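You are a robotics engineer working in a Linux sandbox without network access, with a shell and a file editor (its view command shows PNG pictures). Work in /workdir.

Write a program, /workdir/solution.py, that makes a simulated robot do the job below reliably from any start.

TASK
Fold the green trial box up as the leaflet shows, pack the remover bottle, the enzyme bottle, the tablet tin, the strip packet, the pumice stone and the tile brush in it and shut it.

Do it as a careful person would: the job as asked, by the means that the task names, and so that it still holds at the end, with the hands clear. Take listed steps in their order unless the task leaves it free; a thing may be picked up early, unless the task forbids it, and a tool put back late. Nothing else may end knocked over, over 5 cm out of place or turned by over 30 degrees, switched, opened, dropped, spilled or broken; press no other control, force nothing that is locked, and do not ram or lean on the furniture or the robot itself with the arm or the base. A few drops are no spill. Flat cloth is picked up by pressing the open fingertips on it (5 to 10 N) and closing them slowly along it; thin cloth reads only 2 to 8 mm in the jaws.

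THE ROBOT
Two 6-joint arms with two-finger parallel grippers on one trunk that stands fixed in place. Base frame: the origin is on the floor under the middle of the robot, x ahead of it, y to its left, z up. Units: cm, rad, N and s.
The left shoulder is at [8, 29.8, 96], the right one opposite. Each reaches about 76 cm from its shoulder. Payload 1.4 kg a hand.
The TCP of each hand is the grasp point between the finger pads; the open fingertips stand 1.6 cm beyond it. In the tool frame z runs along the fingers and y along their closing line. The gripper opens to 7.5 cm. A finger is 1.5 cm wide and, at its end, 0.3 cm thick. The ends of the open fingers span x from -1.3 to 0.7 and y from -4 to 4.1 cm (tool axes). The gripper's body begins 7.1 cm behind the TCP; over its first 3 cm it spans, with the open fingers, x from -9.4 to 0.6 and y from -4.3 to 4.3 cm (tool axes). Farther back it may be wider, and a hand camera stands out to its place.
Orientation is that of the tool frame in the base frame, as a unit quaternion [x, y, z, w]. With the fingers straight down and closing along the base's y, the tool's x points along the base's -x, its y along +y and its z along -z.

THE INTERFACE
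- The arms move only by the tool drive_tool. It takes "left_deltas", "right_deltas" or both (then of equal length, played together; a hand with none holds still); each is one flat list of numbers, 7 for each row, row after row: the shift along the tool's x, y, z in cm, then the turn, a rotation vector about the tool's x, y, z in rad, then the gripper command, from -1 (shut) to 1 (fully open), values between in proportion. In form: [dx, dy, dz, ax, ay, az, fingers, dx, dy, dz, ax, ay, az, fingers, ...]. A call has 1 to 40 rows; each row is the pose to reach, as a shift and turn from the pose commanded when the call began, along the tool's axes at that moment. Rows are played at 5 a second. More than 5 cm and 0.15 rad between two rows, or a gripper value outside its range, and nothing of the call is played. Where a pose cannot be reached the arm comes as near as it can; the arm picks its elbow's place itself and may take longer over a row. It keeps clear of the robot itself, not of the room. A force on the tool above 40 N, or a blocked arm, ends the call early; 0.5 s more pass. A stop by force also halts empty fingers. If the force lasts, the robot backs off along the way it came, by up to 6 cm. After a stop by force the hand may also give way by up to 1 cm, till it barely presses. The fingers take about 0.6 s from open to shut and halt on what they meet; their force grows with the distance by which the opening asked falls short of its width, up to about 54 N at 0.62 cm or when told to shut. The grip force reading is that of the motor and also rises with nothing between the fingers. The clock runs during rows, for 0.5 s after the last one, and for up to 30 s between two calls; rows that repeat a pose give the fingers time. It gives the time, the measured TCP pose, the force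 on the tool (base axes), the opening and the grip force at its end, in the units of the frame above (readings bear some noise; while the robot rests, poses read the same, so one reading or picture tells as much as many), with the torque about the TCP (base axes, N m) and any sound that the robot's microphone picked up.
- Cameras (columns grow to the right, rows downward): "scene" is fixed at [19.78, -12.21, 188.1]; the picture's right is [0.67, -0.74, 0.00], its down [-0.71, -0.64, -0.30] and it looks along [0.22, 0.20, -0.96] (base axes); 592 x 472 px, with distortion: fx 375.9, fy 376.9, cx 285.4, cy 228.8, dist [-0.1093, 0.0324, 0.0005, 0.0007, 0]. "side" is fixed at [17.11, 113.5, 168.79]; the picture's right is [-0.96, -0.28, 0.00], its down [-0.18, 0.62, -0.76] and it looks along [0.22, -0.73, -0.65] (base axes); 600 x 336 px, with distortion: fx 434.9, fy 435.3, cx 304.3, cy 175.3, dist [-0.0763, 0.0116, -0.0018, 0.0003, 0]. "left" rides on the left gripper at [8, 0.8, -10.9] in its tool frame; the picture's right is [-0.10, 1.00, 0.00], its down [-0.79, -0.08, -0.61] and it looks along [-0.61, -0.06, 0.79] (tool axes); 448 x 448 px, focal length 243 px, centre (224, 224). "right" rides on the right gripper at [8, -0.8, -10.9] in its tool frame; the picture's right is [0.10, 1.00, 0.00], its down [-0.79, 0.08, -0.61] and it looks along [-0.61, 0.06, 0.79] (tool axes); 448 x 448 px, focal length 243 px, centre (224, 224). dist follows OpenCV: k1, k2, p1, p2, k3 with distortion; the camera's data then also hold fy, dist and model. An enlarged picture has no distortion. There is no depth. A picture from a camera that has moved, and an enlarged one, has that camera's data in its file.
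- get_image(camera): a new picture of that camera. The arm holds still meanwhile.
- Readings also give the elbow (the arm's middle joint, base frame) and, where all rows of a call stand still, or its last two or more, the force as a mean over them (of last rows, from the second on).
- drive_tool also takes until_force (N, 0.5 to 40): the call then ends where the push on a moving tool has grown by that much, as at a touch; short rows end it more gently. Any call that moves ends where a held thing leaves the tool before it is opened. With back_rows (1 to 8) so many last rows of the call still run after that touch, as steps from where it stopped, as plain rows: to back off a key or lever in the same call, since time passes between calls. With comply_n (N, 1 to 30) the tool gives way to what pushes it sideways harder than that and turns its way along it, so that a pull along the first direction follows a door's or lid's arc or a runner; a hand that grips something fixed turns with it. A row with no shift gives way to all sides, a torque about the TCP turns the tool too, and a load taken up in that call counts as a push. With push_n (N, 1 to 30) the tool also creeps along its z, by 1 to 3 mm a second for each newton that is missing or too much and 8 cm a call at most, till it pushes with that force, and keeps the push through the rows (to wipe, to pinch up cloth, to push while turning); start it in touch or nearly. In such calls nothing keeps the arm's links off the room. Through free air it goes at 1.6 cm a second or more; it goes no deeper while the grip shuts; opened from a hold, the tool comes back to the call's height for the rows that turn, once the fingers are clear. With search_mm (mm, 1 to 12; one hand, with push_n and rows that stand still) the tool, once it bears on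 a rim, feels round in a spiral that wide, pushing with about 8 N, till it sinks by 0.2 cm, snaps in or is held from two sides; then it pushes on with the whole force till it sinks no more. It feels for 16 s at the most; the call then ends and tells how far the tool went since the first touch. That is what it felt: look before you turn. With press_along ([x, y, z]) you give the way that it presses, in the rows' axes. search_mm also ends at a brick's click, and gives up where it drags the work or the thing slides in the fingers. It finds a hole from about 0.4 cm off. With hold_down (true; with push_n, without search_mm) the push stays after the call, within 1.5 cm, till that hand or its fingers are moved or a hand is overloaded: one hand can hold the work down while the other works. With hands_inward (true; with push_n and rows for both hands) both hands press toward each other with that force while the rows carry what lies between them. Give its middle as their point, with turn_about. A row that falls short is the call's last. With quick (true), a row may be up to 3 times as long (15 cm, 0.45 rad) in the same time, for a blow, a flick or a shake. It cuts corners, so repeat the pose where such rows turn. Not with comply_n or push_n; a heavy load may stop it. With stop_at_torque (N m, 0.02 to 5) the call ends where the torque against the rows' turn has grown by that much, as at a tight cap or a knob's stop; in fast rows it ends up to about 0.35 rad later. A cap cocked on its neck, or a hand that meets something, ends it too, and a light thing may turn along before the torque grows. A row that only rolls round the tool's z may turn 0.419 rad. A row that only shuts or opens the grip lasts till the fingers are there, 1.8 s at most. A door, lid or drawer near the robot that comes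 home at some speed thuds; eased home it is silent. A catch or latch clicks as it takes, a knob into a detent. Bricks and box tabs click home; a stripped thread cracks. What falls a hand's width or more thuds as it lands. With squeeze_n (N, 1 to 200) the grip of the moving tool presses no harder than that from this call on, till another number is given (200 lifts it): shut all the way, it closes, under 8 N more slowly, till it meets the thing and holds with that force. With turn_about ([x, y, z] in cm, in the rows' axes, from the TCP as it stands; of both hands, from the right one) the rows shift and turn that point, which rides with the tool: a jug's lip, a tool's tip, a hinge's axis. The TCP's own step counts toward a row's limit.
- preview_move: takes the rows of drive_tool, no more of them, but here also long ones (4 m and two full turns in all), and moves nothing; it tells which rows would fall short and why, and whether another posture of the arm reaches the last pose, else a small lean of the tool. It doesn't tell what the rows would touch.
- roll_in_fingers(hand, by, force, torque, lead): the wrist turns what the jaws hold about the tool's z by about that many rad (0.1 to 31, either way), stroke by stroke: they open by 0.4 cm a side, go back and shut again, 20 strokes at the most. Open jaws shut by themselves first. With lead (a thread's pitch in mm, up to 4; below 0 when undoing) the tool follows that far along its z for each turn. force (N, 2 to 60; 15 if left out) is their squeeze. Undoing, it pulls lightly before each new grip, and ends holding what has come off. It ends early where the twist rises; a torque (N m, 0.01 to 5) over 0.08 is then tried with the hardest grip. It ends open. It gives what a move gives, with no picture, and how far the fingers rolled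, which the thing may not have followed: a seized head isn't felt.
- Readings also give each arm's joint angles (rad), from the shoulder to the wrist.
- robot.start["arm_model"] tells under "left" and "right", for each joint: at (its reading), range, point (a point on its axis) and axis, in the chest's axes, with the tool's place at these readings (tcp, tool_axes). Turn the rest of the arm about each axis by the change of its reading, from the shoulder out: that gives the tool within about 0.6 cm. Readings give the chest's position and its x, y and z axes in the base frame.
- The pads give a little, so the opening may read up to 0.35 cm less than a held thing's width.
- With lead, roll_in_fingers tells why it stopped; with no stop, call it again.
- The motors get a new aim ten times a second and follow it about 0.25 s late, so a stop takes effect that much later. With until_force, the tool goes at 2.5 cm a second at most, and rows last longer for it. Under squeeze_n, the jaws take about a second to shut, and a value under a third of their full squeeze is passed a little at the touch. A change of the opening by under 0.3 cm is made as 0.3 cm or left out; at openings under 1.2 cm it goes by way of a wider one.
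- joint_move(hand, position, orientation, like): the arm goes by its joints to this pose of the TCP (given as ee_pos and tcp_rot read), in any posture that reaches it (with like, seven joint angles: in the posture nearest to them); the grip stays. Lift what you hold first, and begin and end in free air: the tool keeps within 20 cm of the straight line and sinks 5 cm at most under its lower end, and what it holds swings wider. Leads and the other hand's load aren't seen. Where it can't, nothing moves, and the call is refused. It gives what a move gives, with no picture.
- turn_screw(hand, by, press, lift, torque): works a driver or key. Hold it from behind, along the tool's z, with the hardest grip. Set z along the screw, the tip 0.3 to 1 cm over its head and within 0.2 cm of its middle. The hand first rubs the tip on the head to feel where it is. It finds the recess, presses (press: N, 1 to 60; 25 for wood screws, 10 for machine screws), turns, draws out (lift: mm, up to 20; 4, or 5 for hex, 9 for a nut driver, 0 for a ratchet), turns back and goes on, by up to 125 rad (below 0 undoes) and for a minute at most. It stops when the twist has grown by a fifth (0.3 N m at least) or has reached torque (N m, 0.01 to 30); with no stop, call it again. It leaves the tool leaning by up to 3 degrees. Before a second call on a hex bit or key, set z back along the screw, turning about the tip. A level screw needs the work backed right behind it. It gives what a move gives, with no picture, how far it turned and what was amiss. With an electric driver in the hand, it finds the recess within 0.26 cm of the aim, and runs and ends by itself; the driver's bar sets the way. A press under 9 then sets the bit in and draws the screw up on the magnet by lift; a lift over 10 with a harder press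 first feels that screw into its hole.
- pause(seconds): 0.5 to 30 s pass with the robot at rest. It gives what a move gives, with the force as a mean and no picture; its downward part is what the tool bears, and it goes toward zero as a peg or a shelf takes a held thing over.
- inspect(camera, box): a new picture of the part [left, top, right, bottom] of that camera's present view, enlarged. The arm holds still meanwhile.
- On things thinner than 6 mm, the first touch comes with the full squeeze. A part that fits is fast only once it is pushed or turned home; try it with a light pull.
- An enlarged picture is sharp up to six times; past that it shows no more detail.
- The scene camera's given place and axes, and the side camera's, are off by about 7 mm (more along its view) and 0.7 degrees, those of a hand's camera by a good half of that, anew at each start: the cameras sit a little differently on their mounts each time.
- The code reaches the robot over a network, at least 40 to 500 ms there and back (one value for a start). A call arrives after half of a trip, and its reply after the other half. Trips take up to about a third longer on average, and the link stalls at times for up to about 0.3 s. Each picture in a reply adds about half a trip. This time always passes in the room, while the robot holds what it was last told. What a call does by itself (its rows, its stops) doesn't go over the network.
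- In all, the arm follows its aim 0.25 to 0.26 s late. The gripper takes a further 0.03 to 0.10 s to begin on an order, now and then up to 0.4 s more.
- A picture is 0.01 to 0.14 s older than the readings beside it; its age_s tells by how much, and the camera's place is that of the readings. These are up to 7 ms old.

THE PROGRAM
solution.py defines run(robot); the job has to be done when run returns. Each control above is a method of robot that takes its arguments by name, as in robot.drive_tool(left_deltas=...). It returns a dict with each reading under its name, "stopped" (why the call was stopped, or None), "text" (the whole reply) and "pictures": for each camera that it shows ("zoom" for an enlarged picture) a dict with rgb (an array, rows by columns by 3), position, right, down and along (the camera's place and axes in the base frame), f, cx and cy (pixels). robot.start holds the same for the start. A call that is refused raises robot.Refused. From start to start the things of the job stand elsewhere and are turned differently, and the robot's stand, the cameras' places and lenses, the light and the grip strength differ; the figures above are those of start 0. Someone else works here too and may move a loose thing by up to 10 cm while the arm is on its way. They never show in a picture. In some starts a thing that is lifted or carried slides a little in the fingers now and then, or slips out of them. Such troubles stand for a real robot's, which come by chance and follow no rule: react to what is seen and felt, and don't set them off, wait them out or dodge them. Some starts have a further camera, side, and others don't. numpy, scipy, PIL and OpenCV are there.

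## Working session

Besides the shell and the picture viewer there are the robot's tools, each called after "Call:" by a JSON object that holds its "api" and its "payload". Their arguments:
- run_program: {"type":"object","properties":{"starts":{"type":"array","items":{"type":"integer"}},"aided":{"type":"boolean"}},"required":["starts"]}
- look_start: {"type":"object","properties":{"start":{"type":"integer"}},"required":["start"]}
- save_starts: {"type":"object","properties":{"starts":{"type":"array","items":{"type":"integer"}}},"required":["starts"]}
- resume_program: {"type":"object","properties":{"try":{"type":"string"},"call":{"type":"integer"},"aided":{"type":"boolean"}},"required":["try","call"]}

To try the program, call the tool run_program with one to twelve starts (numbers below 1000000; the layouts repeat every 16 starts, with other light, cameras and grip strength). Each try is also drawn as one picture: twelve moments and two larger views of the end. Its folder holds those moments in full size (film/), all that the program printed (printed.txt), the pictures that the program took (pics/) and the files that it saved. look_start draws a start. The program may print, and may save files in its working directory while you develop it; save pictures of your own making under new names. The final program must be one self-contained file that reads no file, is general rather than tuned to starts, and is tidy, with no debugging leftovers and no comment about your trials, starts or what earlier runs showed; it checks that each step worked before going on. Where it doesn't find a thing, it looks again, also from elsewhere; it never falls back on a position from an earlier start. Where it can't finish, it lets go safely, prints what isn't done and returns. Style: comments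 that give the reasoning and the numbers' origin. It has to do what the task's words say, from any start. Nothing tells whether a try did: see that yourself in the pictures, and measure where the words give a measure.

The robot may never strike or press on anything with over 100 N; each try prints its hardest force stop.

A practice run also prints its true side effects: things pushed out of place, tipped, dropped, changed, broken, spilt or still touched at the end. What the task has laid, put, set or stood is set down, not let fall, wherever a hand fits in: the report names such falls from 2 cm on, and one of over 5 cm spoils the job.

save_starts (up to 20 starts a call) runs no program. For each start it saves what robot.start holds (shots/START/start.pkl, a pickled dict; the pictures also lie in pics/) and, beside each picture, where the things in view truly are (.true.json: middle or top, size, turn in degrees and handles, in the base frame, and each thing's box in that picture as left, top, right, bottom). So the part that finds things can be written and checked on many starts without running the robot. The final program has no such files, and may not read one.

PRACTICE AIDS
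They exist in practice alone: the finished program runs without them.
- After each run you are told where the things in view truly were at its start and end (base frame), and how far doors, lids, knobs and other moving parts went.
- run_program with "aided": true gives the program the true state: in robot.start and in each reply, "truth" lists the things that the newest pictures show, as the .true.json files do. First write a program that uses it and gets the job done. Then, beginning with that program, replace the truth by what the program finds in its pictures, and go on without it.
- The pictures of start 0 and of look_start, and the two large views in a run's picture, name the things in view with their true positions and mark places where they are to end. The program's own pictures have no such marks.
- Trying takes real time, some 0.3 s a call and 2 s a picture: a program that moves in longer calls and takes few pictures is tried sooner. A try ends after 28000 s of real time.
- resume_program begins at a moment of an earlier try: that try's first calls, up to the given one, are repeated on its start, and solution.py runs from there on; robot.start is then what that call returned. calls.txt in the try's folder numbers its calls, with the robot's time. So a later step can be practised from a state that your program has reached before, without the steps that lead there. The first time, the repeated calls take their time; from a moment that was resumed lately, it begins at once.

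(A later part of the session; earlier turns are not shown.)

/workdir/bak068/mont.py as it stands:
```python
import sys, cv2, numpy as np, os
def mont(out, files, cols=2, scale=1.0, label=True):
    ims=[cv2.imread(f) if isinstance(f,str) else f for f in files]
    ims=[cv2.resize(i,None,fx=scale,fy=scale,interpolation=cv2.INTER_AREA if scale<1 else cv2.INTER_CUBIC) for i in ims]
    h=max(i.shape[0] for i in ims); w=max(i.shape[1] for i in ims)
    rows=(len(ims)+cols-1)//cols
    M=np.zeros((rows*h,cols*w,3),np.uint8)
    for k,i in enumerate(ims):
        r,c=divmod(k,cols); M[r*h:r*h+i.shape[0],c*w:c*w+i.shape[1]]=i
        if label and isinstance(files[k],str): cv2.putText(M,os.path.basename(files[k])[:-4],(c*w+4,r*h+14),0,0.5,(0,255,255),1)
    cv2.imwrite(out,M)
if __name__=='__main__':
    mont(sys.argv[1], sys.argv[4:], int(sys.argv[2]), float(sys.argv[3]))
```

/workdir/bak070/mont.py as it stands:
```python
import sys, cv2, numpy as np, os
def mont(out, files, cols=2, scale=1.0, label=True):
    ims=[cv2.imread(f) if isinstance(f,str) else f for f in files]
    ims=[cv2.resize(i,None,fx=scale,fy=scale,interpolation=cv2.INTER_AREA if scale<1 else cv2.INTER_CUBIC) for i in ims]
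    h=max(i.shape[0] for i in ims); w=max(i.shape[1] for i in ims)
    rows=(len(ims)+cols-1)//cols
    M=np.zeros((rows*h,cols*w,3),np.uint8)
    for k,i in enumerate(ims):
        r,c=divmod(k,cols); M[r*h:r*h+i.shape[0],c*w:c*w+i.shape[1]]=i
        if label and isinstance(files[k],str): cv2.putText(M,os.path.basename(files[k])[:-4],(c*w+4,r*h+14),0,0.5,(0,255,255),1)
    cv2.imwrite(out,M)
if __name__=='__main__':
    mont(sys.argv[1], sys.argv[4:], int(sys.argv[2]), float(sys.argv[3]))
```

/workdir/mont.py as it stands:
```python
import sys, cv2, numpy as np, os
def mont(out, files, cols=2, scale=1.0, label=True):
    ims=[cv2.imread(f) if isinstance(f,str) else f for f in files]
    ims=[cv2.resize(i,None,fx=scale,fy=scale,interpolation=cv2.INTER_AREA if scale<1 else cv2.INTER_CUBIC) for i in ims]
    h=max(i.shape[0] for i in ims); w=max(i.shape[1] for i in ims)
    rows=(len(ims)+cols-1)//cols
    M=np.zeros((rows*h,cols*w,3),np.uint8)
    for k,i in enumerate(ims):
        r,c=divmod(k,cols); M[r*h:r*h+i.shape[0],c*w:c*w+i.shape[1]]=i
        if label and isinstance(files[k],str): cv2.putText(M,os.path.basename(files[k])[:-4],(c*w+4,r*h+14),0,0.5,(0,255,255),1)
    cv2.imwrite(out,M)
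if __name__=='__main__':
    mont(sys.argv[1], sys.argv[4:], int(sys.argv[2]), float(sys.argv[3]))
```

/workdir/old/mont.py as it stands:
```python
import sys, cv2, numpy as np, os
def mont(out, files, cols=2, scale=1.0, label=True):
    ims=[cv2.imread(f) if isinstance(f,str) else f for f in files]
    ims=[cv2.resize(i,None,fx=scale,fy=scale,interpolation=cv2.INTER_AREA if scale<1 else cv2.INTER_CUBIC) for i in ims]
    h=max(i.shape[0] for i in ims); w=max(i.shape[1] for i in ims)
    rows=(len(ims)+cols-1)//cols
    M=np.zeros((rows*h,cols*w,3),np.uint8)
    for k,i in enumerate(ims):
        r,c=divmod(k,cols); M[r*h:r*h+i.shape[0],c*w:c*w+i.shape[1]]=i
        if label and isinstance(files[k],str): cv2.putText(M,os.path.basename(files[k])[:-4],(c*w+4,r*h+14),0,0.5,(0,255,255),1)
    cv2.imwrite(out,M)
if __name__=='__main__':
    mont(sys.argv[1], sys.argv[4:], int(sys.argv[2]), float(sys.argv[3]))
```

```bash
cd /workdir; md5sum solution.py final.py; grep -n "def survey_poses" -A75 calib.py; ls runs/074_start162/pics | head -130 | tr '\n' ' '
```

```text
5a1dac8c5b3ee1148d9c778a70601ece  solution.py
5a1dac8c5b3ee1148d9c778a70601ece  final.py
185:def survey_poses(rig, hand, count):
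186-    """Postures from which the hand's camera sees the blank, as unlike each other as can be."""
187-    box, rng, options = rig.box, rig.chance, []
188-    site = Site([*rig.obstacles.values(), box.cloud()], other=hand.other.body_now())
189-    for _ in range(3000):
190-        p = box.at(rng.uniform(-14, 14), rng.uniform(-15, 15) + 6 * hand.side, rng.uniform(9, 18))
191-        spin = rng.uniform(0, 2 * np.pi)
192-        R = frame([rng.uniform(-0.4, 0.7), rng.uniform(-0.7, 0.7), -1], [np.cos(spin), np.sin(spin), 0])
193-        eye, sight = p + R @ EYE, R @ SIGHT
194-        if sight[2] < -0.5 and np.linalg.norm(eye + sight * (TABLE - eye[2]) / sight[2] - box.at(0, 5, 0)) < 16:
195-            pose = To(hand, p, R, np.zeros(3), 7.5, np.zeros(3), 1)
196-            if site.rate(0, pose, [pose]).margin > 3 and pose.joints()[2] > 0.7:
197-                options.append(pose.joints())
198-        if len(options) == 50:
199-            break
200-    poses = [min(options, key=lambda q: np.abs(q - [0.6, 0.4, 1.8, 0.8, 1.57, 0]).sum())]
201-    while len(poses) < count:
202-        poses.append(max(options, key=lambda q: min(np.linalg.norm((q - c) * [2, 2, 2, 1.5, 2, 0.7]) for c in poses)))
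203-    return poses
204-
205-
206-def calibrate(hand, shots, box, spans):
207-    poses = panel_poses(box.angles)
208-
209-    def state(x):
210-        hand.set_error(x)
211-        return [(R.T @ box.R, R.T @ (box.p - p), poses) for p, R in (hand.camera(view.q) for view in shots)]
212-    fit = align(shots, state, np.zeros(18), ERROR_PRIOR, spans, hand.error)
213-    hand.set_error(fit.x)
214-    return fit
215-
216-
217-def survey(rig, hand):
218-    """Fit the arm's errors to pictures of the blank that its camera takes from a dozen postures."""
219-    for _ in range(3):
220-        hand.set_error(np.zeros(18))
221-        rig.wood.pop(hand.name, None)
222-        poses, shots = survey_poses(rig, hand, 12), []
223-        while poses:
224-            rig.travel(hand, poses.pop(int(np.argmin([np.abs(q - hand.goal).max() for q in poses]))), 7.5)
225-            shots.append(rig.look(hand.name))
226-            calibrate(hand, shots, rig.box, (4, 4, 3, 2, 1, 0.6) if len(shots) < 4 else (2.5, 1.2, 0.6))
227-        fit = calibrate(hand, shots, rig.box, (0.6, 0.4))
228-        rig.wood[hand.name] = card_cast(shots)
229-        log("CAL", hand.name, round(fit.share, 2), np.array(fit.shares), hand.error * np.r_[[1000] * 9, [1] * 6, [1000] * 3])
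230-        rig.park(hand)
231-        if observe(rig) < 0.7 and fit.share > 0.8:
232-            return
233-    raise Trouble(f"the {hand.name} arm's camera doesn't agree with the blank")
234-
235-
236-def get_bearings(rig):
237-    rig.swing({hand: [np.r_[hand.goal[0], PARK[1:]], PARK] for hand in rig.hands.values()}, 7.5)
238-    find_blank(rig)
239-    rooms = [find_room(rig.look(camera), rig.box) for camera in rig.fixed]
240-    rig.obstacles["leaflet"] = max(rooms, key=lambda room: room[0])[1]
241-    rig.edge = rooms[list(rig.fixed).index("scene")][2] + 1
242-    log("room", [(round(room[0], 2), room[1][22, :2], room[2]) for room in rooms])
000_left.json 000_left.png 000_right.json 000_right.png 000_scene.json 000_scene.png 000_side.json 000_side.png 003_scene.json 003_scene.png 004_side.json 004_side.png 005_zoom.json 005_zoom.png 007_zoom.json 007_zoom.png 008_zoom.json 008_zoom.png 009_zoom.json 009_zoom.png 010_scene.json 010_scene.png 011_side.json 011_side.png 013_left.json 013_left.png 016_left.json 016_left.png 018_left.json 018_left.png 021_left.json 021_left.png 023_left.json 023_left.png 026_left.json 026_left.png 028_left.json 028_left.png 031_left.json 031_left.png 033_left.json 033_left.png 036_left.json 036_left.png 038_left.json 038_left.png 041_left.json 041_left.png 044_zoom.json 044_zoom.png 046_right.json 046_right.png 049_right.json 049_right.png 051_right.json 051_right.png 054_right.json 054_right.png 056_right.json 056_right.png 059_right.json 059_right.png 062_right.json 062_right.png 064_right.json 064_right.png 067_right.json 067_right.png 069_right.json 069_right.png 072_right.json 072_right.png 074_right.json 074_right.png 077_zoom.json 077_zoom.png 079_right.json 079_right.png 082_right.json 082_right.png 084_right.json 084_right.png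 087_right.json 087_right.png 089_right.json 089_right.png 092_right.json 092_right.png 094_right.json 094_right.png 096_right.json 096_right.png 099_right.json 099_right.png 101_right.json 101_right.png 103_right.json 103_right.png 106_right.json 106_right.png 110_zoom.json 110_zoom.png 112_right.json 112_right.png 115_right.json 115_right.png 117_right.json 117_right.png 119_right.json 119_right.png 121_right.json 121_right.png 124_right.json 124_right.png 126_right.json 126_right.png 129_right.json 129_right.png 131_right.json 131_right.png 133_right.json 133_right.png 136_right.json 136_right.png 138_right.json 138_right.png 142_zoom.json 142_zoom.png 144_scene.json 144_scene.png 
```

View /workdir/runs/074_start172/film.png

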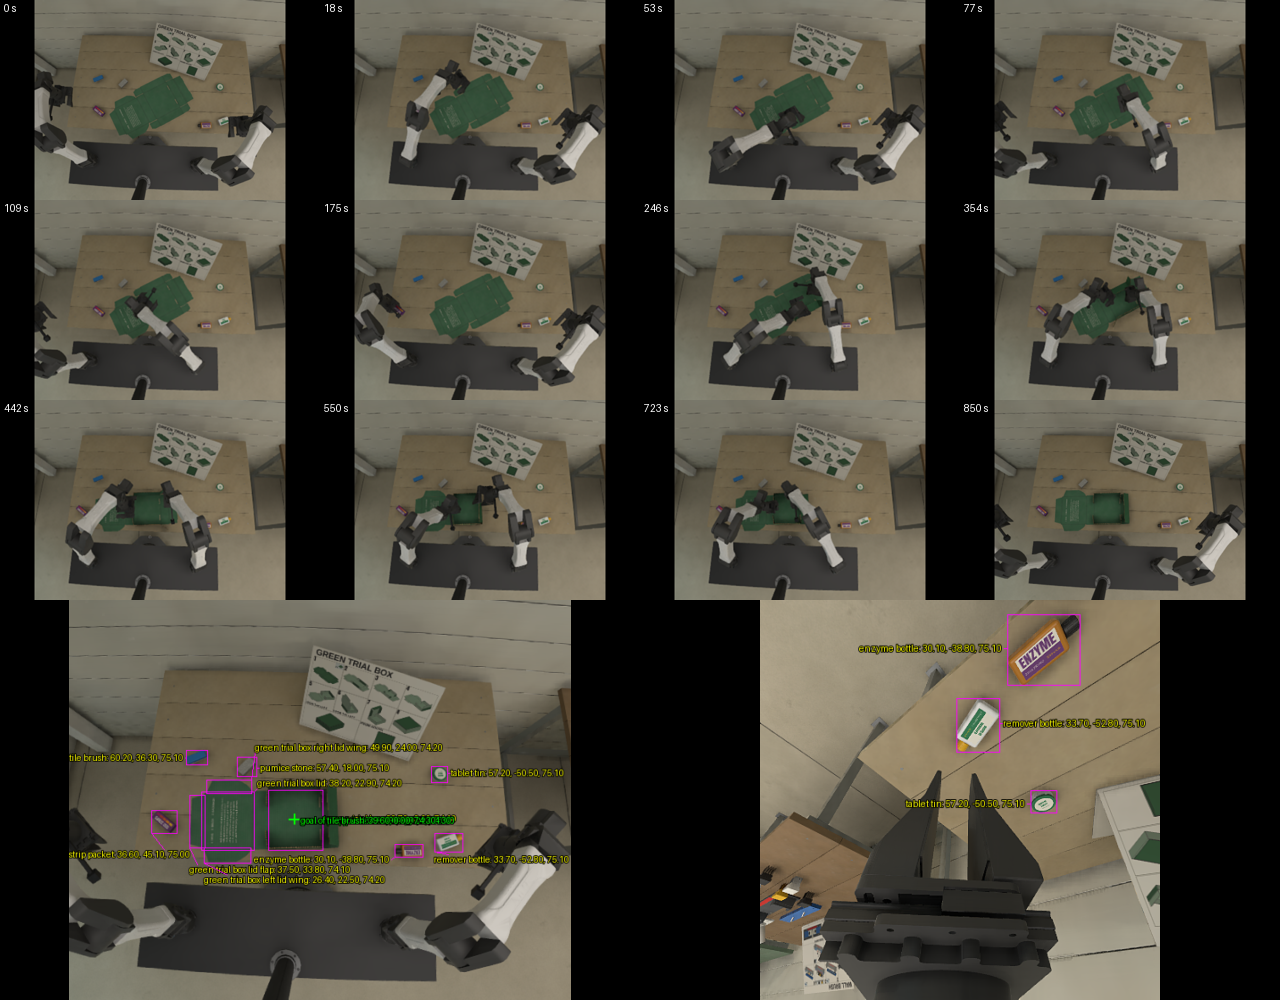

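View /workdir/runs/074_start162/film.png

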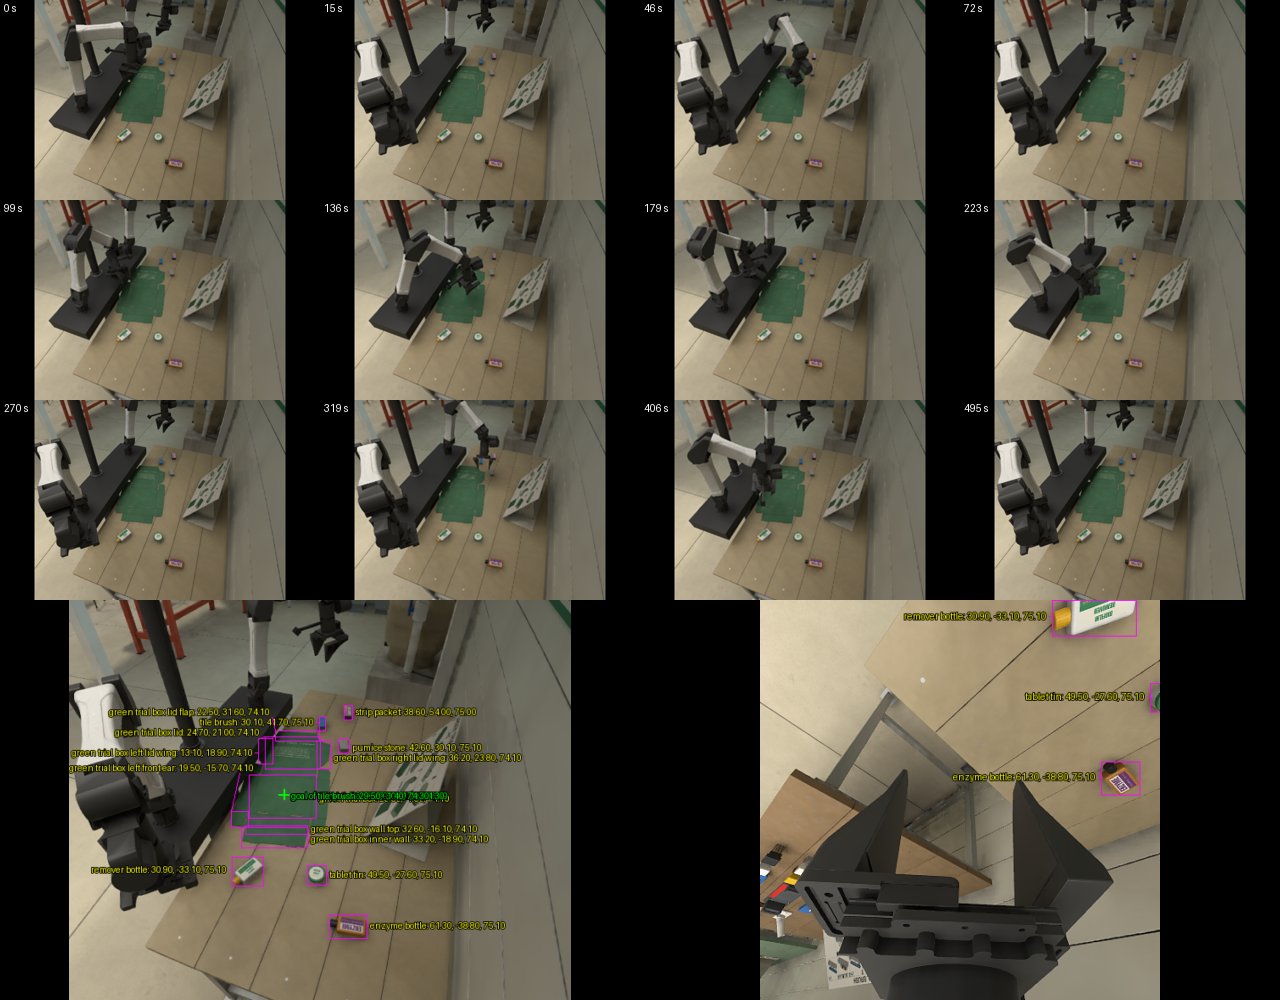

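```bash
cd /workdir && tail -n 110 runs/074_start172/calls.txt | cut -c1-170; ls runs/074_start172/pics | tail -n 70 | grep png | tr '\n' ' '; cat rp.py
```

```text
226 574.9 s drive_tool
227 576.1 s drive_tool
228 580.3 s drive_tool
229 583.2 s drive_tool
230 586.8 s drive_tool
231 589.2 s drive_tool
232 591.5 s drive_tool
233 591.5 s inspect
234 591.8 s get_image
235 595.0 s drive_tool
236 595.0 s inspect
237 595.3 s get_image
238 604.0 s drive_tool
239 605.6 s drive_tool
240 609.8 s drive_tool
241 612.2 s drive_tool
242 615.8 s drive_tool
243 618.2 s drive_tool
244 620.6 s drive_tool
245 620.8 s inspect
246 621.0 s get_image
247 625.2 s drive_tool
248 626.0 s joint_move
249 626.1 s inspect
250 626.3 s get_image
251 635.1 s drive_tool
252 636.7 s drive_tool
253 640.9 s drive_tool
254 643.3 s drive_tool
255 647.0 s drive_tool
256 649.4 s drive_tool
257 651.6 s drive_tool
258 651.7 s inspect
259 651.9 s get_image
260 656.0 s drive_tool
261 656.8 s joint_move
262 656.9 s inspect
263 657.1 s get_image
264 665.9 s drive_tool
265 667.5 s drive_tool
266 671.8 s drive_tool
267 674.2 s drive_tool
268 677.8 s drive_tool
269 680.2 s drive_tool
270 682.4 s drive_tool
271 682.5 s inspect
272 682.7 s get_image
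273 685.8 s drive_tool
274 688.6 s drive_tool
275 693.5 s drive_tool
276 698.1 s drive_tool
277 699.0 s joint_move
278 706.2 s drive_tool
279 709.2 s drive_tool
280 713.3 s drive_tool
281 714.1 s joint_move
282 714.2 s inspect
283 714.4 s get_image
284 723.2 s drive_tool
285 724.8 s drive_tool
286 729.0 s drive_tool
287 731.5 s drive_tool
288 735.1 s drive_tool
289 737.5 s drive_tool
290 739.9 s drive_tool
291 740.0 s inspect
292 740.2 s get_image
293 744.6 s drive_tool
294 745.5 s joint_move
295 745.5 s inspect
296 745.8 s get_image
297 754.6 s drive_tool
298 756.2 s drive_tool
299 760.4 s drive_tool
300 762.8 s drive_tool
301 766.4 s drive_tool
302 768.9 s drive_tool
303 771.1 s drive_tool
304 771.2 s inspect
305 771.4 s get_image
306 775.6 s drive_tool
307 776.4 s joint_move
308 776.5 s inspect
309 776.7 s get_image
310 785.5 s drive_tool
311 787.1 s drive_tool
312 791.4 s drive_tool
313 793.8 s drive_tool
314 797.4 s drive_tool
315 799.8 s drive_tool
316 802.0 s drive_tool
317 802.1 s inspect
318 802.3 s get_image
319 806.5 s drive_tool
320 807.3 s joint_move
321 807.4 s inspect
322 807.6 s get_image
323 816.4 s drive_tool
324 818.0 s drive_tool
325 822.2 s drive_tool
326 824.6 s drive_tool
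327 828.3 s drive_tool
328 830.7 s drive_tool
329 832.9 s drive_tool
330 833.0 s inspect
331 833.2 s get_image
332 836.5 s drive_tool
333 839.5 s drive_tool
334 844.4 s drive_tool
335 850.4 s drive_tool
246_right.png 254_zoom.png 255_right.png 260_zoom.png 261_right.png 270_zoom.png 271_right.png 273_zoom.png 274_right.png 283_zoom.png 284_right.png 287_zoom.png 288_right.png 297_zoom.png 298_right.png 301_zoom.png 302_right.png 311_zoom.png 312_right.png 322_zoom.png 323_right.png 332_zoom.png 333_right.png 336_zoom.png 337_right.png 346_zoom.png 347_right.png 350_zoom.png 351_right.png 359_zoom.png 360_right.png 364_zoom.png 365_right.png 373_zoom.png 374_right.png import sys,json; sys.path.insert(0,'/workdir')
import os; os.chdir('/tmp')
from devh import *
import glob
def pic(run,name):
    d=json.load(open(f'/workdir/runs/{run}/pics/{name}.json')); d['rgb']=cv2.imread(f'/workdir/runs/{run}/pics/{name}.png')[:,:,::-1]; return d
```

```bash
cd /workdir && P=runs/074_start172/pics; ls $P | grep png | awk -F_ '$1>205 && $1<262' | tr '\n' ' '; python mont.py /tmp/a.png 4 0.85 $(ls $P/*.png | awk -F'pics/' '{split($2,a,"_"); if (a[1]>=222 && a[1]<=274) print}' | tail -n 14) $P/373_zoom.png $P/374_right.png; Q=runs/074_start162/pics; python mont.py /tmp/b.png 5 0.7 $Q/013_left.png $Q/016_left.png $Q/044_zoom.png $(ls $Q/*_right.png | sed -n 2,13p); sed -n 200,226p runs/074_start172/calls.txt | tr '\n' ';'
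```

```text
206_right.png 211_zoom.png 212_right.png 214_right.png 216_zoom.png 217_right.png 221_zoom.png 222_right.png 225_right.png 230_zoom.png 231_right.png 234_zoom.png 235_right.png 237_zoom.png 238_right.png 242_zoom.png 243_right.png 245_zoom.png 246_right.png 254_zoom.png 255_right.png 260_zoom.png 261_right.png 200 512.4 s inspect;201 512.6 s get_image;202 517.4 s drive_tool;203 517.5 s inspect;204 517.7 s get_image;205 520.9 s drive_tool;206 523.3 s drive_tool;207 523.4 s inspect;208 523.6 s get_image;209 528.6 s drive_tool;210 528.7 s inspect;211 528.9 s get_image;212 531.8 s drive_tool;213 539.1 s drive_tool;214 541.9 s drive_tool;215 545.1 s drive_tool;216 550.1 s drive_tool;217 553.2 s drive_tool;218 553.3 s inspect;219 553.5 s get_image;220 556.5 s drive_tool;221 559.5 s drive_tool;222 562.5 s drive_tool;223 565.7 s drive_tool;224 565.8 s inspect;225 566.0 s get_image;226 574.9 s drive_tool;
```

View /tmp/a.png

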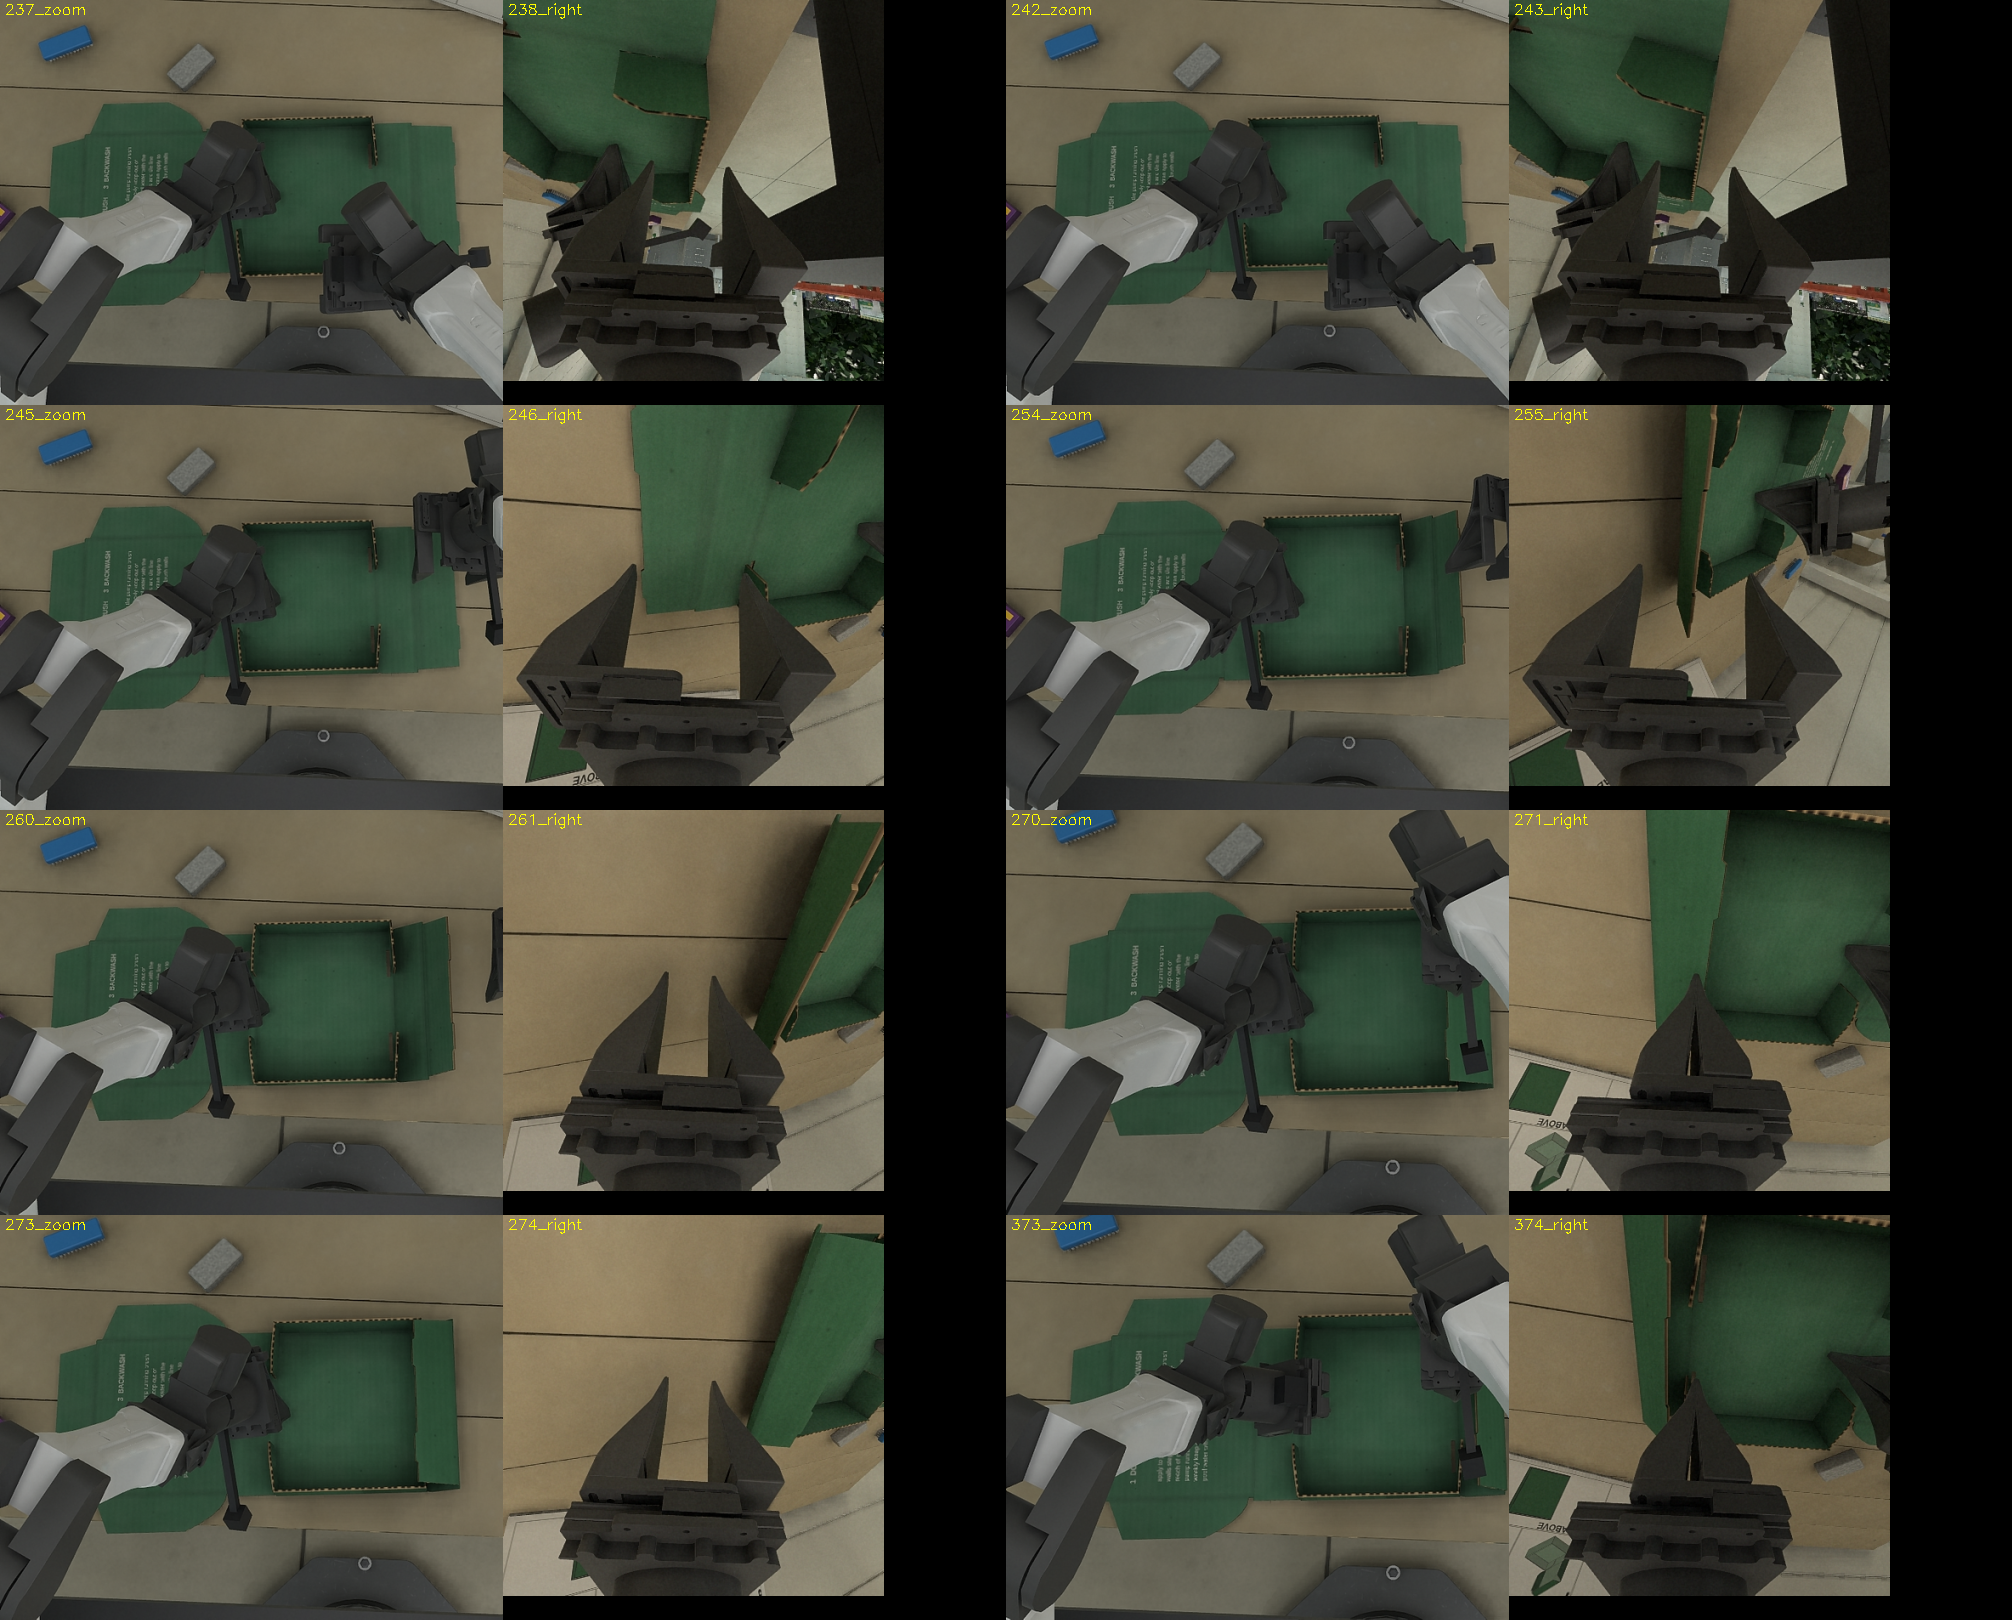

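View /tmp/b.png

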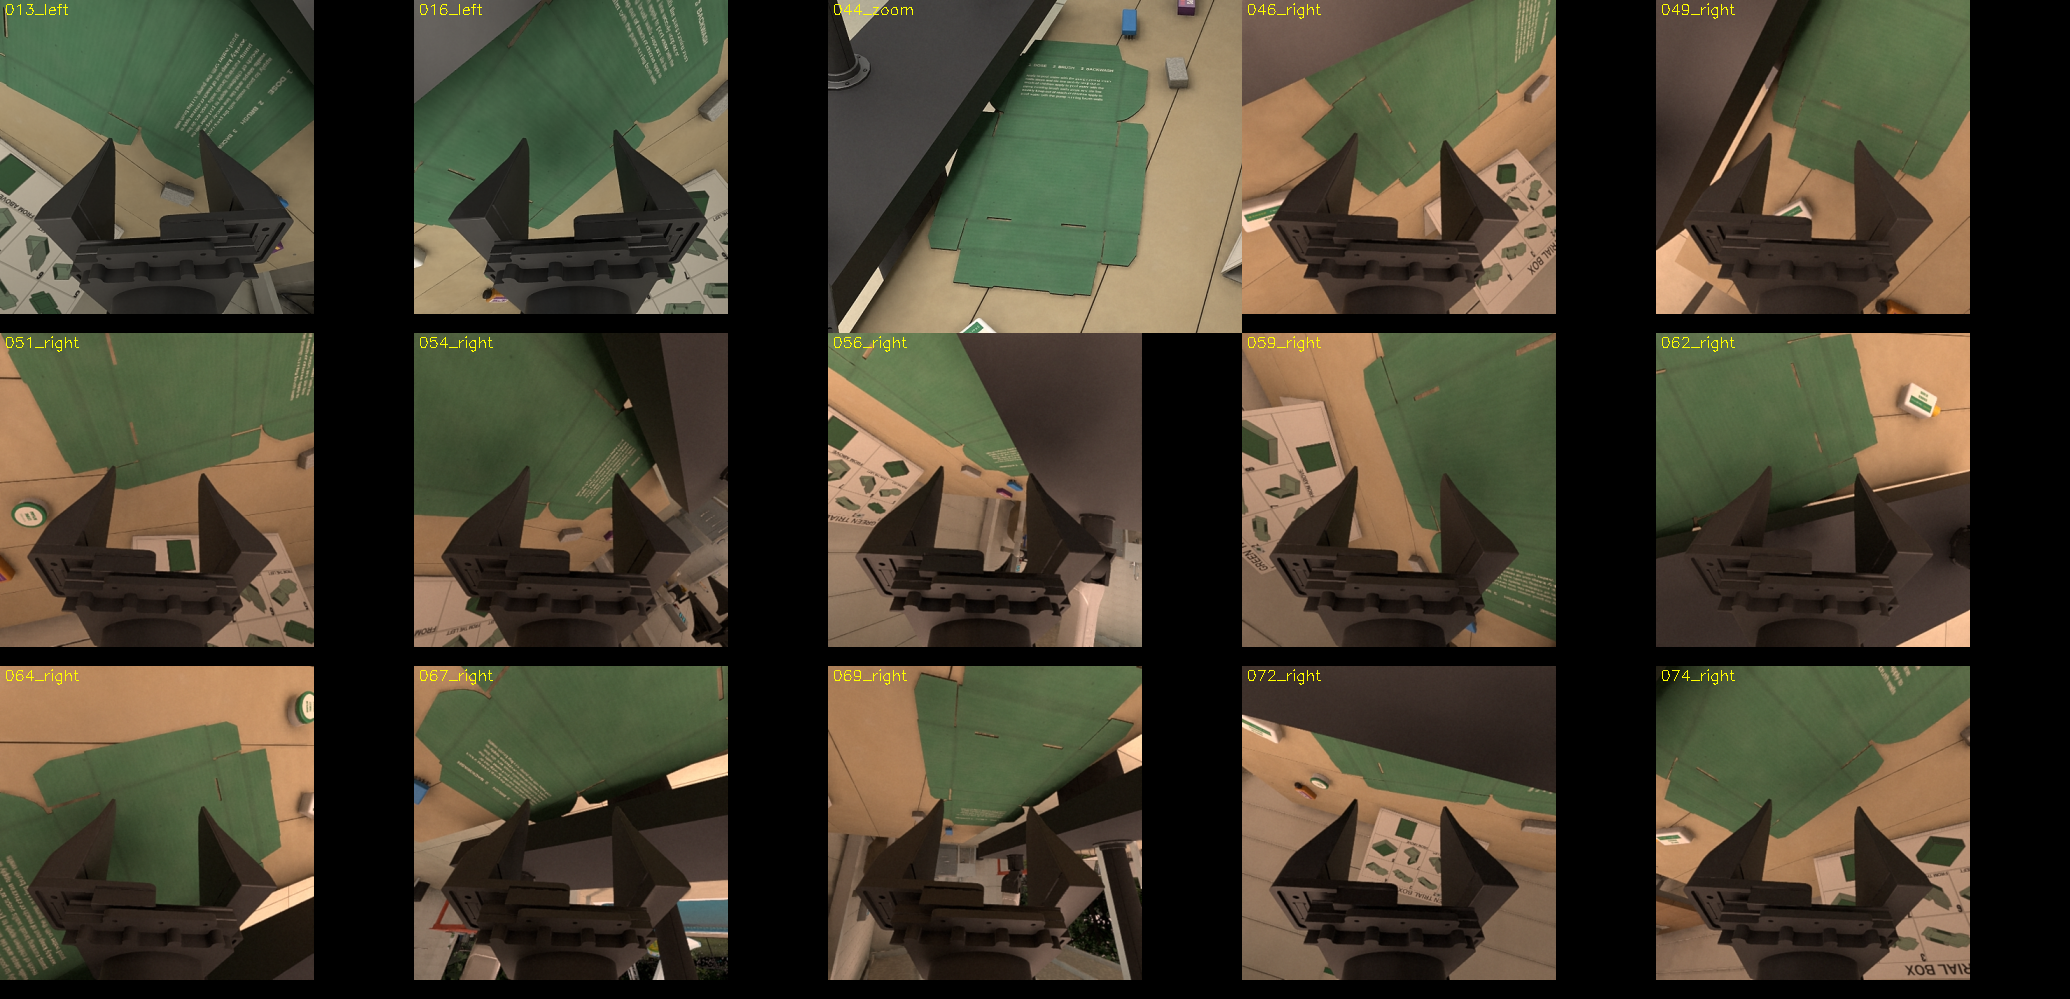

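```bash
cd /workdir && sed -n '/^WOOD/,/^def sample/p' vis.py; grep -n "def card_cast" -A14 calib.py vis.py; grep -n "    def look" -A22 rig.py; grep -n "def raise_front" -A32 fold.py; grep -n "def observe" -A42 calib.py; cat runs/074_start162/pics/046_right.json
```

```text
WOOD = np.array([-0.10, -0.35])
CARD_TINT = np.array([0.47, 0.42])


def pose_of(pic):
    axes = np.column_stack([pic["right"], pic["down"], pic["along"]])
    return np.array(pic["position"], float), Rotation.from_matrix(axes).as_matrix()


class View:
    def __init__(self, pic, wood=WOOD):
        self.p, self.R = pose_of(pic)
        self.f = np.array([pic["f"], pic.get("fy", pic["f"])], float)
        self.c = np.array([pic["cx"], pic["cy"]], float) - 0.5
        self.dist, self.distant = pic.get("dist"), self.p[2] > TABLE + 70
        self.rgb = cv2.GaussianBlur(pic["rgb"].astype(np.float32), (0, 0), 0.8)
        self.size = np.array(self.rgb.shape[1::-1])
        logs = np.log(self.rgb + 6)
        logs[..., 0] = np.where(self.rgb[..., 0] > 248, np.maximum(logs[..., 0], logs[..., 1] - wood[0]), logs[..., 0])
        self.tint = (logs[..., 1:] - logs[..., :1] - wood).astype(np.float32)
        self.tint[self.rgb.min(2) > 245] = 0.09, 0.26
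        green, blue, light = self.tint[..., 0], self.tint[..., 1], self.rgb.mean(2)
        card, table = (green > 0.35) & (blue < green + 0.3), np.hypot(green, blue) < 0.12
        dark = max(1.15 * np.percentile(light[card], 75) if card.sum() > 2000 else 0,
                   0.72 * np.median(light[table]) if table.sum() > 2000 else 0)
        grey = (np.abs(green - 0.09) < 0.11) & (np.abs(blue - 0.33) < 0.2)
        self.tint[grey & (light < min(dark, 170) * (1 if self.distant else 0.5))] = np.nan
        self.nearest = None
        self.card = np.where(blue < green + 0.3, np.clip((green - 0.27) / 0.08, -1, 1), np.nan)

    def lens(self, C):
        """Pixels of points given in the camera's frame."""
        xy = C[..., :2] / np.maximum(C[..., 2:], 0.01)
        if self.dist is not None:
            k1, k2, p1, p2, _ = self.dist
            x, y = xy[..., 0], xy[..., 1]
            r = np.minimum(x * x + y * y, 2.0)
            f = 1 + k1 * r + k2 * r * r
            xy = np.stack([x * f + 2 * p1 * x * y + p2 * (r + 2 * x * x), y * f + p1 * (r + 2 * y * y) + 2 * p2 * x * y], -1)
        return np.clip(xy * self.f + self.c, -3e4, 3e4)

    def project(self, X):
        return self.lens((np.asarray(X, float) - self.p) @ self.R)

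    def holds(self, px):
        return ((px >= 0) & (px <= self.size - 1)).all(-1)

    def mask(self, polygons, scale=1.0):
        """The pixels that these convex polygons, given in the camera's frame, cover."""
        mask = np.zeros(np.round(self.size[::-1] * scale).astype(int), np.uint8)
        for C in polygons:
            ahead = C[:, 2] > 1
            if not ahead.all():
                step, cut = np.roll(C, -1, 0) - C, ahead != np.roll(ahead, -1)
                C = np.vstack([C[ahead], C[cut] + step[cut] * (1 - C[cut, 2:]) / step[cut, 2:]])
            if len(C):
                px = (self.lens(C) + 0.5) * scale - 0.5
                cv2.fillConvexPoly(mask, cv2.convexHull(np.round(px * 8).astype(np.int32)), 1, shift=3)
        return mask

    def hide(self, solids):
        """Blank out what lies behind these convex solids."""
        mask = self.mask([(corners - self.p) @ self.R for corners in solids]) > 0
        self.tint[mask] = self.card[mask] = np.nan


def sample(image, px):
calib.py:154:def card_cast(views):
calib.py-155-    """The table's colour in a camera, which has a cast of its own, from that of the card."""
calib.py-156-    return WOOD + np.median(np.concatenate([view.tint[view.card > 0.9] for view in views]), 0) - CARD_TINT
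calib.py-157-
calib.py-158-
calib.py-159-def find_blank(rig):
calib.py-160-    """Find the flat blank, and correct the fixed cameras' places so that they agree on it."""
calib.py-161-    box = Box(42, 0, 0)
calib.py-162-    if locate(box, [rig.look(camera) for camera in rig.fixed], 24, range(-180, 180, 3)) < 0.5:
calib.py-163-        raise Trouble("the blank isn't to be seen")
calib.py-164-    views, poses = [rig.zoom(camera, box.cloud(), 15) for camera in rig.fixed], panel_poses({})
calib.py-165-    for view in views:
calib.py-166-        view.card[view.mask(faces(*box.seen_from(view), poses)) == 0] = np.nan
calib.py-167-        if np.sum(view.card > 0.9) > 2000:
calib.py-168-            rig.wood[view.camera] = card_cast([view])
450:    def look(self, camera, box=None):
451-        if box is None:
452-            reply = self.call("get_image", camera=camera)
453-        else:
454-            reply = self.call("inspect", camera=camera, box=[int(b) for b in box])
455-        view = View(next(iter(reply["pictures"].values())), self.wood.get(camera, WOOD))
456-        view.camera = camera
457-        if camera in HANDS:
458-            view.q = self.hands[camera].links_now()
459-            view.p, view.R = self.hands[camera].camera(view.q)
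460-        else:
461-            view.p, view.R = self.fixed[camera].p, self.fixed[camera].R
462-        view.hide([np.array(list(product(*zip(*PLATE)))), *(solid for hand in self.hands.values() for solid in hand.solids(hand.name != camera))])
463-        return view
464-
465-    def zoom(self, camera, points, margin=10):
466-        whole = self.fixed[camera]
467-        px = whole.project(points)
468-        return self.look(camera, [*np.clip(px.min(0) - margin, 0, whole.size - 60), *np.clip(px.max(0) + margin, 60, whole.size)])
469-
470-
471-class Site:
472-    """What a step's hands have to keep clear of: the walls may be touched by the fingers only."""
326:def raise_front(rig):
327-    """Pry the blank's front end off the table, slide a pad under it as a ramp, and lift it upright."""
328-    box, hand = rig.box, rig.right
329-
330-    def options():
331-        for u, slant, flip, lean in product((0, -2.5, 2.5), (0, 15, 30), (1, -1), (45, 38)):
332-            steep, flat = (Finger(hand, box, ramp(-V, a, slant, flip), 7.5) for a in (18, lean))
333-            arc = Arc(np.array([u, -9.15, 0]), -V, UP, (0, 7.4))
334-            edge = arc.at(0, 3.74)
335-            q = steep.to(edge).joints()
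336-            if q is not None:
337-                path = [steep.to(edge - 1.3 * V), steep.to(edge, 12 * V), flat.to(edge - V), *(flat.to(arc.at(a)) for a in (0, 45, 95))]
338-                yield hand.hardness(q) / 3 + (45 - lean) / 7 + slant / 30, (steep, flat, arc, edge), path
339-    workers, spots = Site(rig.obstacles.values(), [raised(box)]).rank(options()), [(u, 4) for u in (-3, 0, 3)]
340-    steep, flat, arc, edge = with_holder(rig, "raise the front", hand, workers, spots, -6 * V - 20 * UP, raised(box, {"front": 45}, {"front": 90}))
341-    log("front", edge, flat.R[:, 0], flat.R[:, 2])
342-    rig.strokes = 0
343-    for push in (12, 13.5, 15):
344-        approach(rig, steep.to(edge - V + 4 * UP), "front")
345-        if box.angles["front"] < 16:
346-            pry(rig, steep, arc, 11.14, 38, push, 4, 0.9)
347-        flat.level = steep.level
348-        rig.move(flat.to(edge - 1.2 * V + UP), flat.to(edge - V, -3 * UP, 4))
349-        flat.level += np.clip(flat.where()[2], -1, 1)
350-        rig.move(flat.to(edge + 0.1 * UP, rows=3), flat.to(arc.at(0) + 0.3 * UP, 3.6 * V + 1.6 * UP, 8))
351-        log("  under", flat.where() - arc.at(0), hand.felt)
352-        if flat.where()[1] > edge[1] + 1.5:
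353-            break
354-        rig.move(flat.to(edge - V + 0.3 * UP, rows=6), flat.to(edge - 2 * V + 3 * UP))
355-    else:
356-        raise Trouble("the finger doesn't get under the front")
357-    rig.move(*(flat.to(arc.at(a), 3 * arc.ray(a + 90)) for a in range(15, 88, 12)), rest=14)
358-    log("  up", flat.where() - arc.at(87))
98:def observe(rig, *free, way=None):
99-    """Find where the box is now and how far these folds stand, if so wished from a hand that looks along way; look again from elsewhere while that stays unclear."""
100-    box, angles = rig.box, dict(rig.box.angles)
101-    place, middle = (*box.p[:2], box.yaw), box.cloud(free[:1] or PANELS).mean(0)
102-    views = [rig.zoom("scene", box.cloud(), 20)]
103-    views += [rig.look(hand.name) for hand in free_hands(rig) if sees_box(hand, box)]
104-    views += filter(None, [way is not None and vantage(rig, free_hands(rig), middle, way, 28)])
105-    for effort in range(4):
106-        if effort == 1:
107-            views += [rig.zoom("side", box.cloud(), 20)] if "side" in rig.fixed else []
108-        elif effort == 2:
109-            views += filter(None, [vantage(rig, free_hands(rig), middle, -UP, 30)])
110-        elif effort == 3:
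111-            for hand in free_hands(rig):
112-                rig.park(hand)
113-            views = [rig.zoom(camera, box.cloud(), 50) for camera in rig.fixed]
114-        box.place(*place)
115-        box.angles = dict(angles)
116-        fit, sure = make_out(box, views, free)
117-        log("  observe", effort, [view.camera for view in views], fit.count, np.array(fit.shares), fit.spread[:2], round(sure, 1), box.p[:2] - place[:2], round(np.degrees(box.yaw - place[2]), 1))
118-        matches = fit.share > 0.7 - 0.03 * effort and fit.count > 50
119-        if matches and fit.spread[:2].max() < 0.3 and (effort > 1 or sure > 2):
120-            peek("observed", views, free, place, angles)
121-            return apart(box, Frame(*place))
122-    peek("observed", views, free, place, angles)
123-    box.place(*place)
124-    box.angles = angles
125-    raise Trouble("the box can't be made out")
126-
127-
128-def find_room(view, box):
129-    """The leaflet, as a cloud of points, and the table's near edge."""
130-    tint = sample(view.tint, view.project(PLAN))
131-    green, blue = tint[..., 0], tint[..., 1]
132-    blank = Cloud(box.cloud()).tree.query(PLAN, distance_upper_bound=2)[0] < 1
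133-    wood = (np.abs(green) < 0.07) & (np.abs(blue + 0.04) < 0.15) | blank & (green > 0.2)
134-    paper = (blue > 0.15) & (green < 0.22)
135-    x, y = PLAN[..., 0], PLAN[..., 1]
136-    plan, feet = (1.0 * paper - wood).astype(np.float32), []
137-    for yaw in np.radians(range(-20, 21, 2)):
138-        u, v, _ = np.moveaxis((PLAN[:41, :121] - PLAN[20, 60]) @ turn(UP, yaw), -1, 0)
139-        strip = (u > 0) & (u < 4)
140-        sheet, before = strip & (np.abs(v) < LEAFLET_WIDTH / 2), (u > -3) & (u < 0) & (np.abs(v) < 26)
{"position": [14.22, -19.2, 96.61], "right": [0.2028, 0.8212, 0.5335], "down": [0.6837, -0.5087, 0.5233], "along": [0.701, 0.2587, -0.6646], "f": 243.3, "cx": 224.0, "cy": 224.0, "age_s": 0.051}
```

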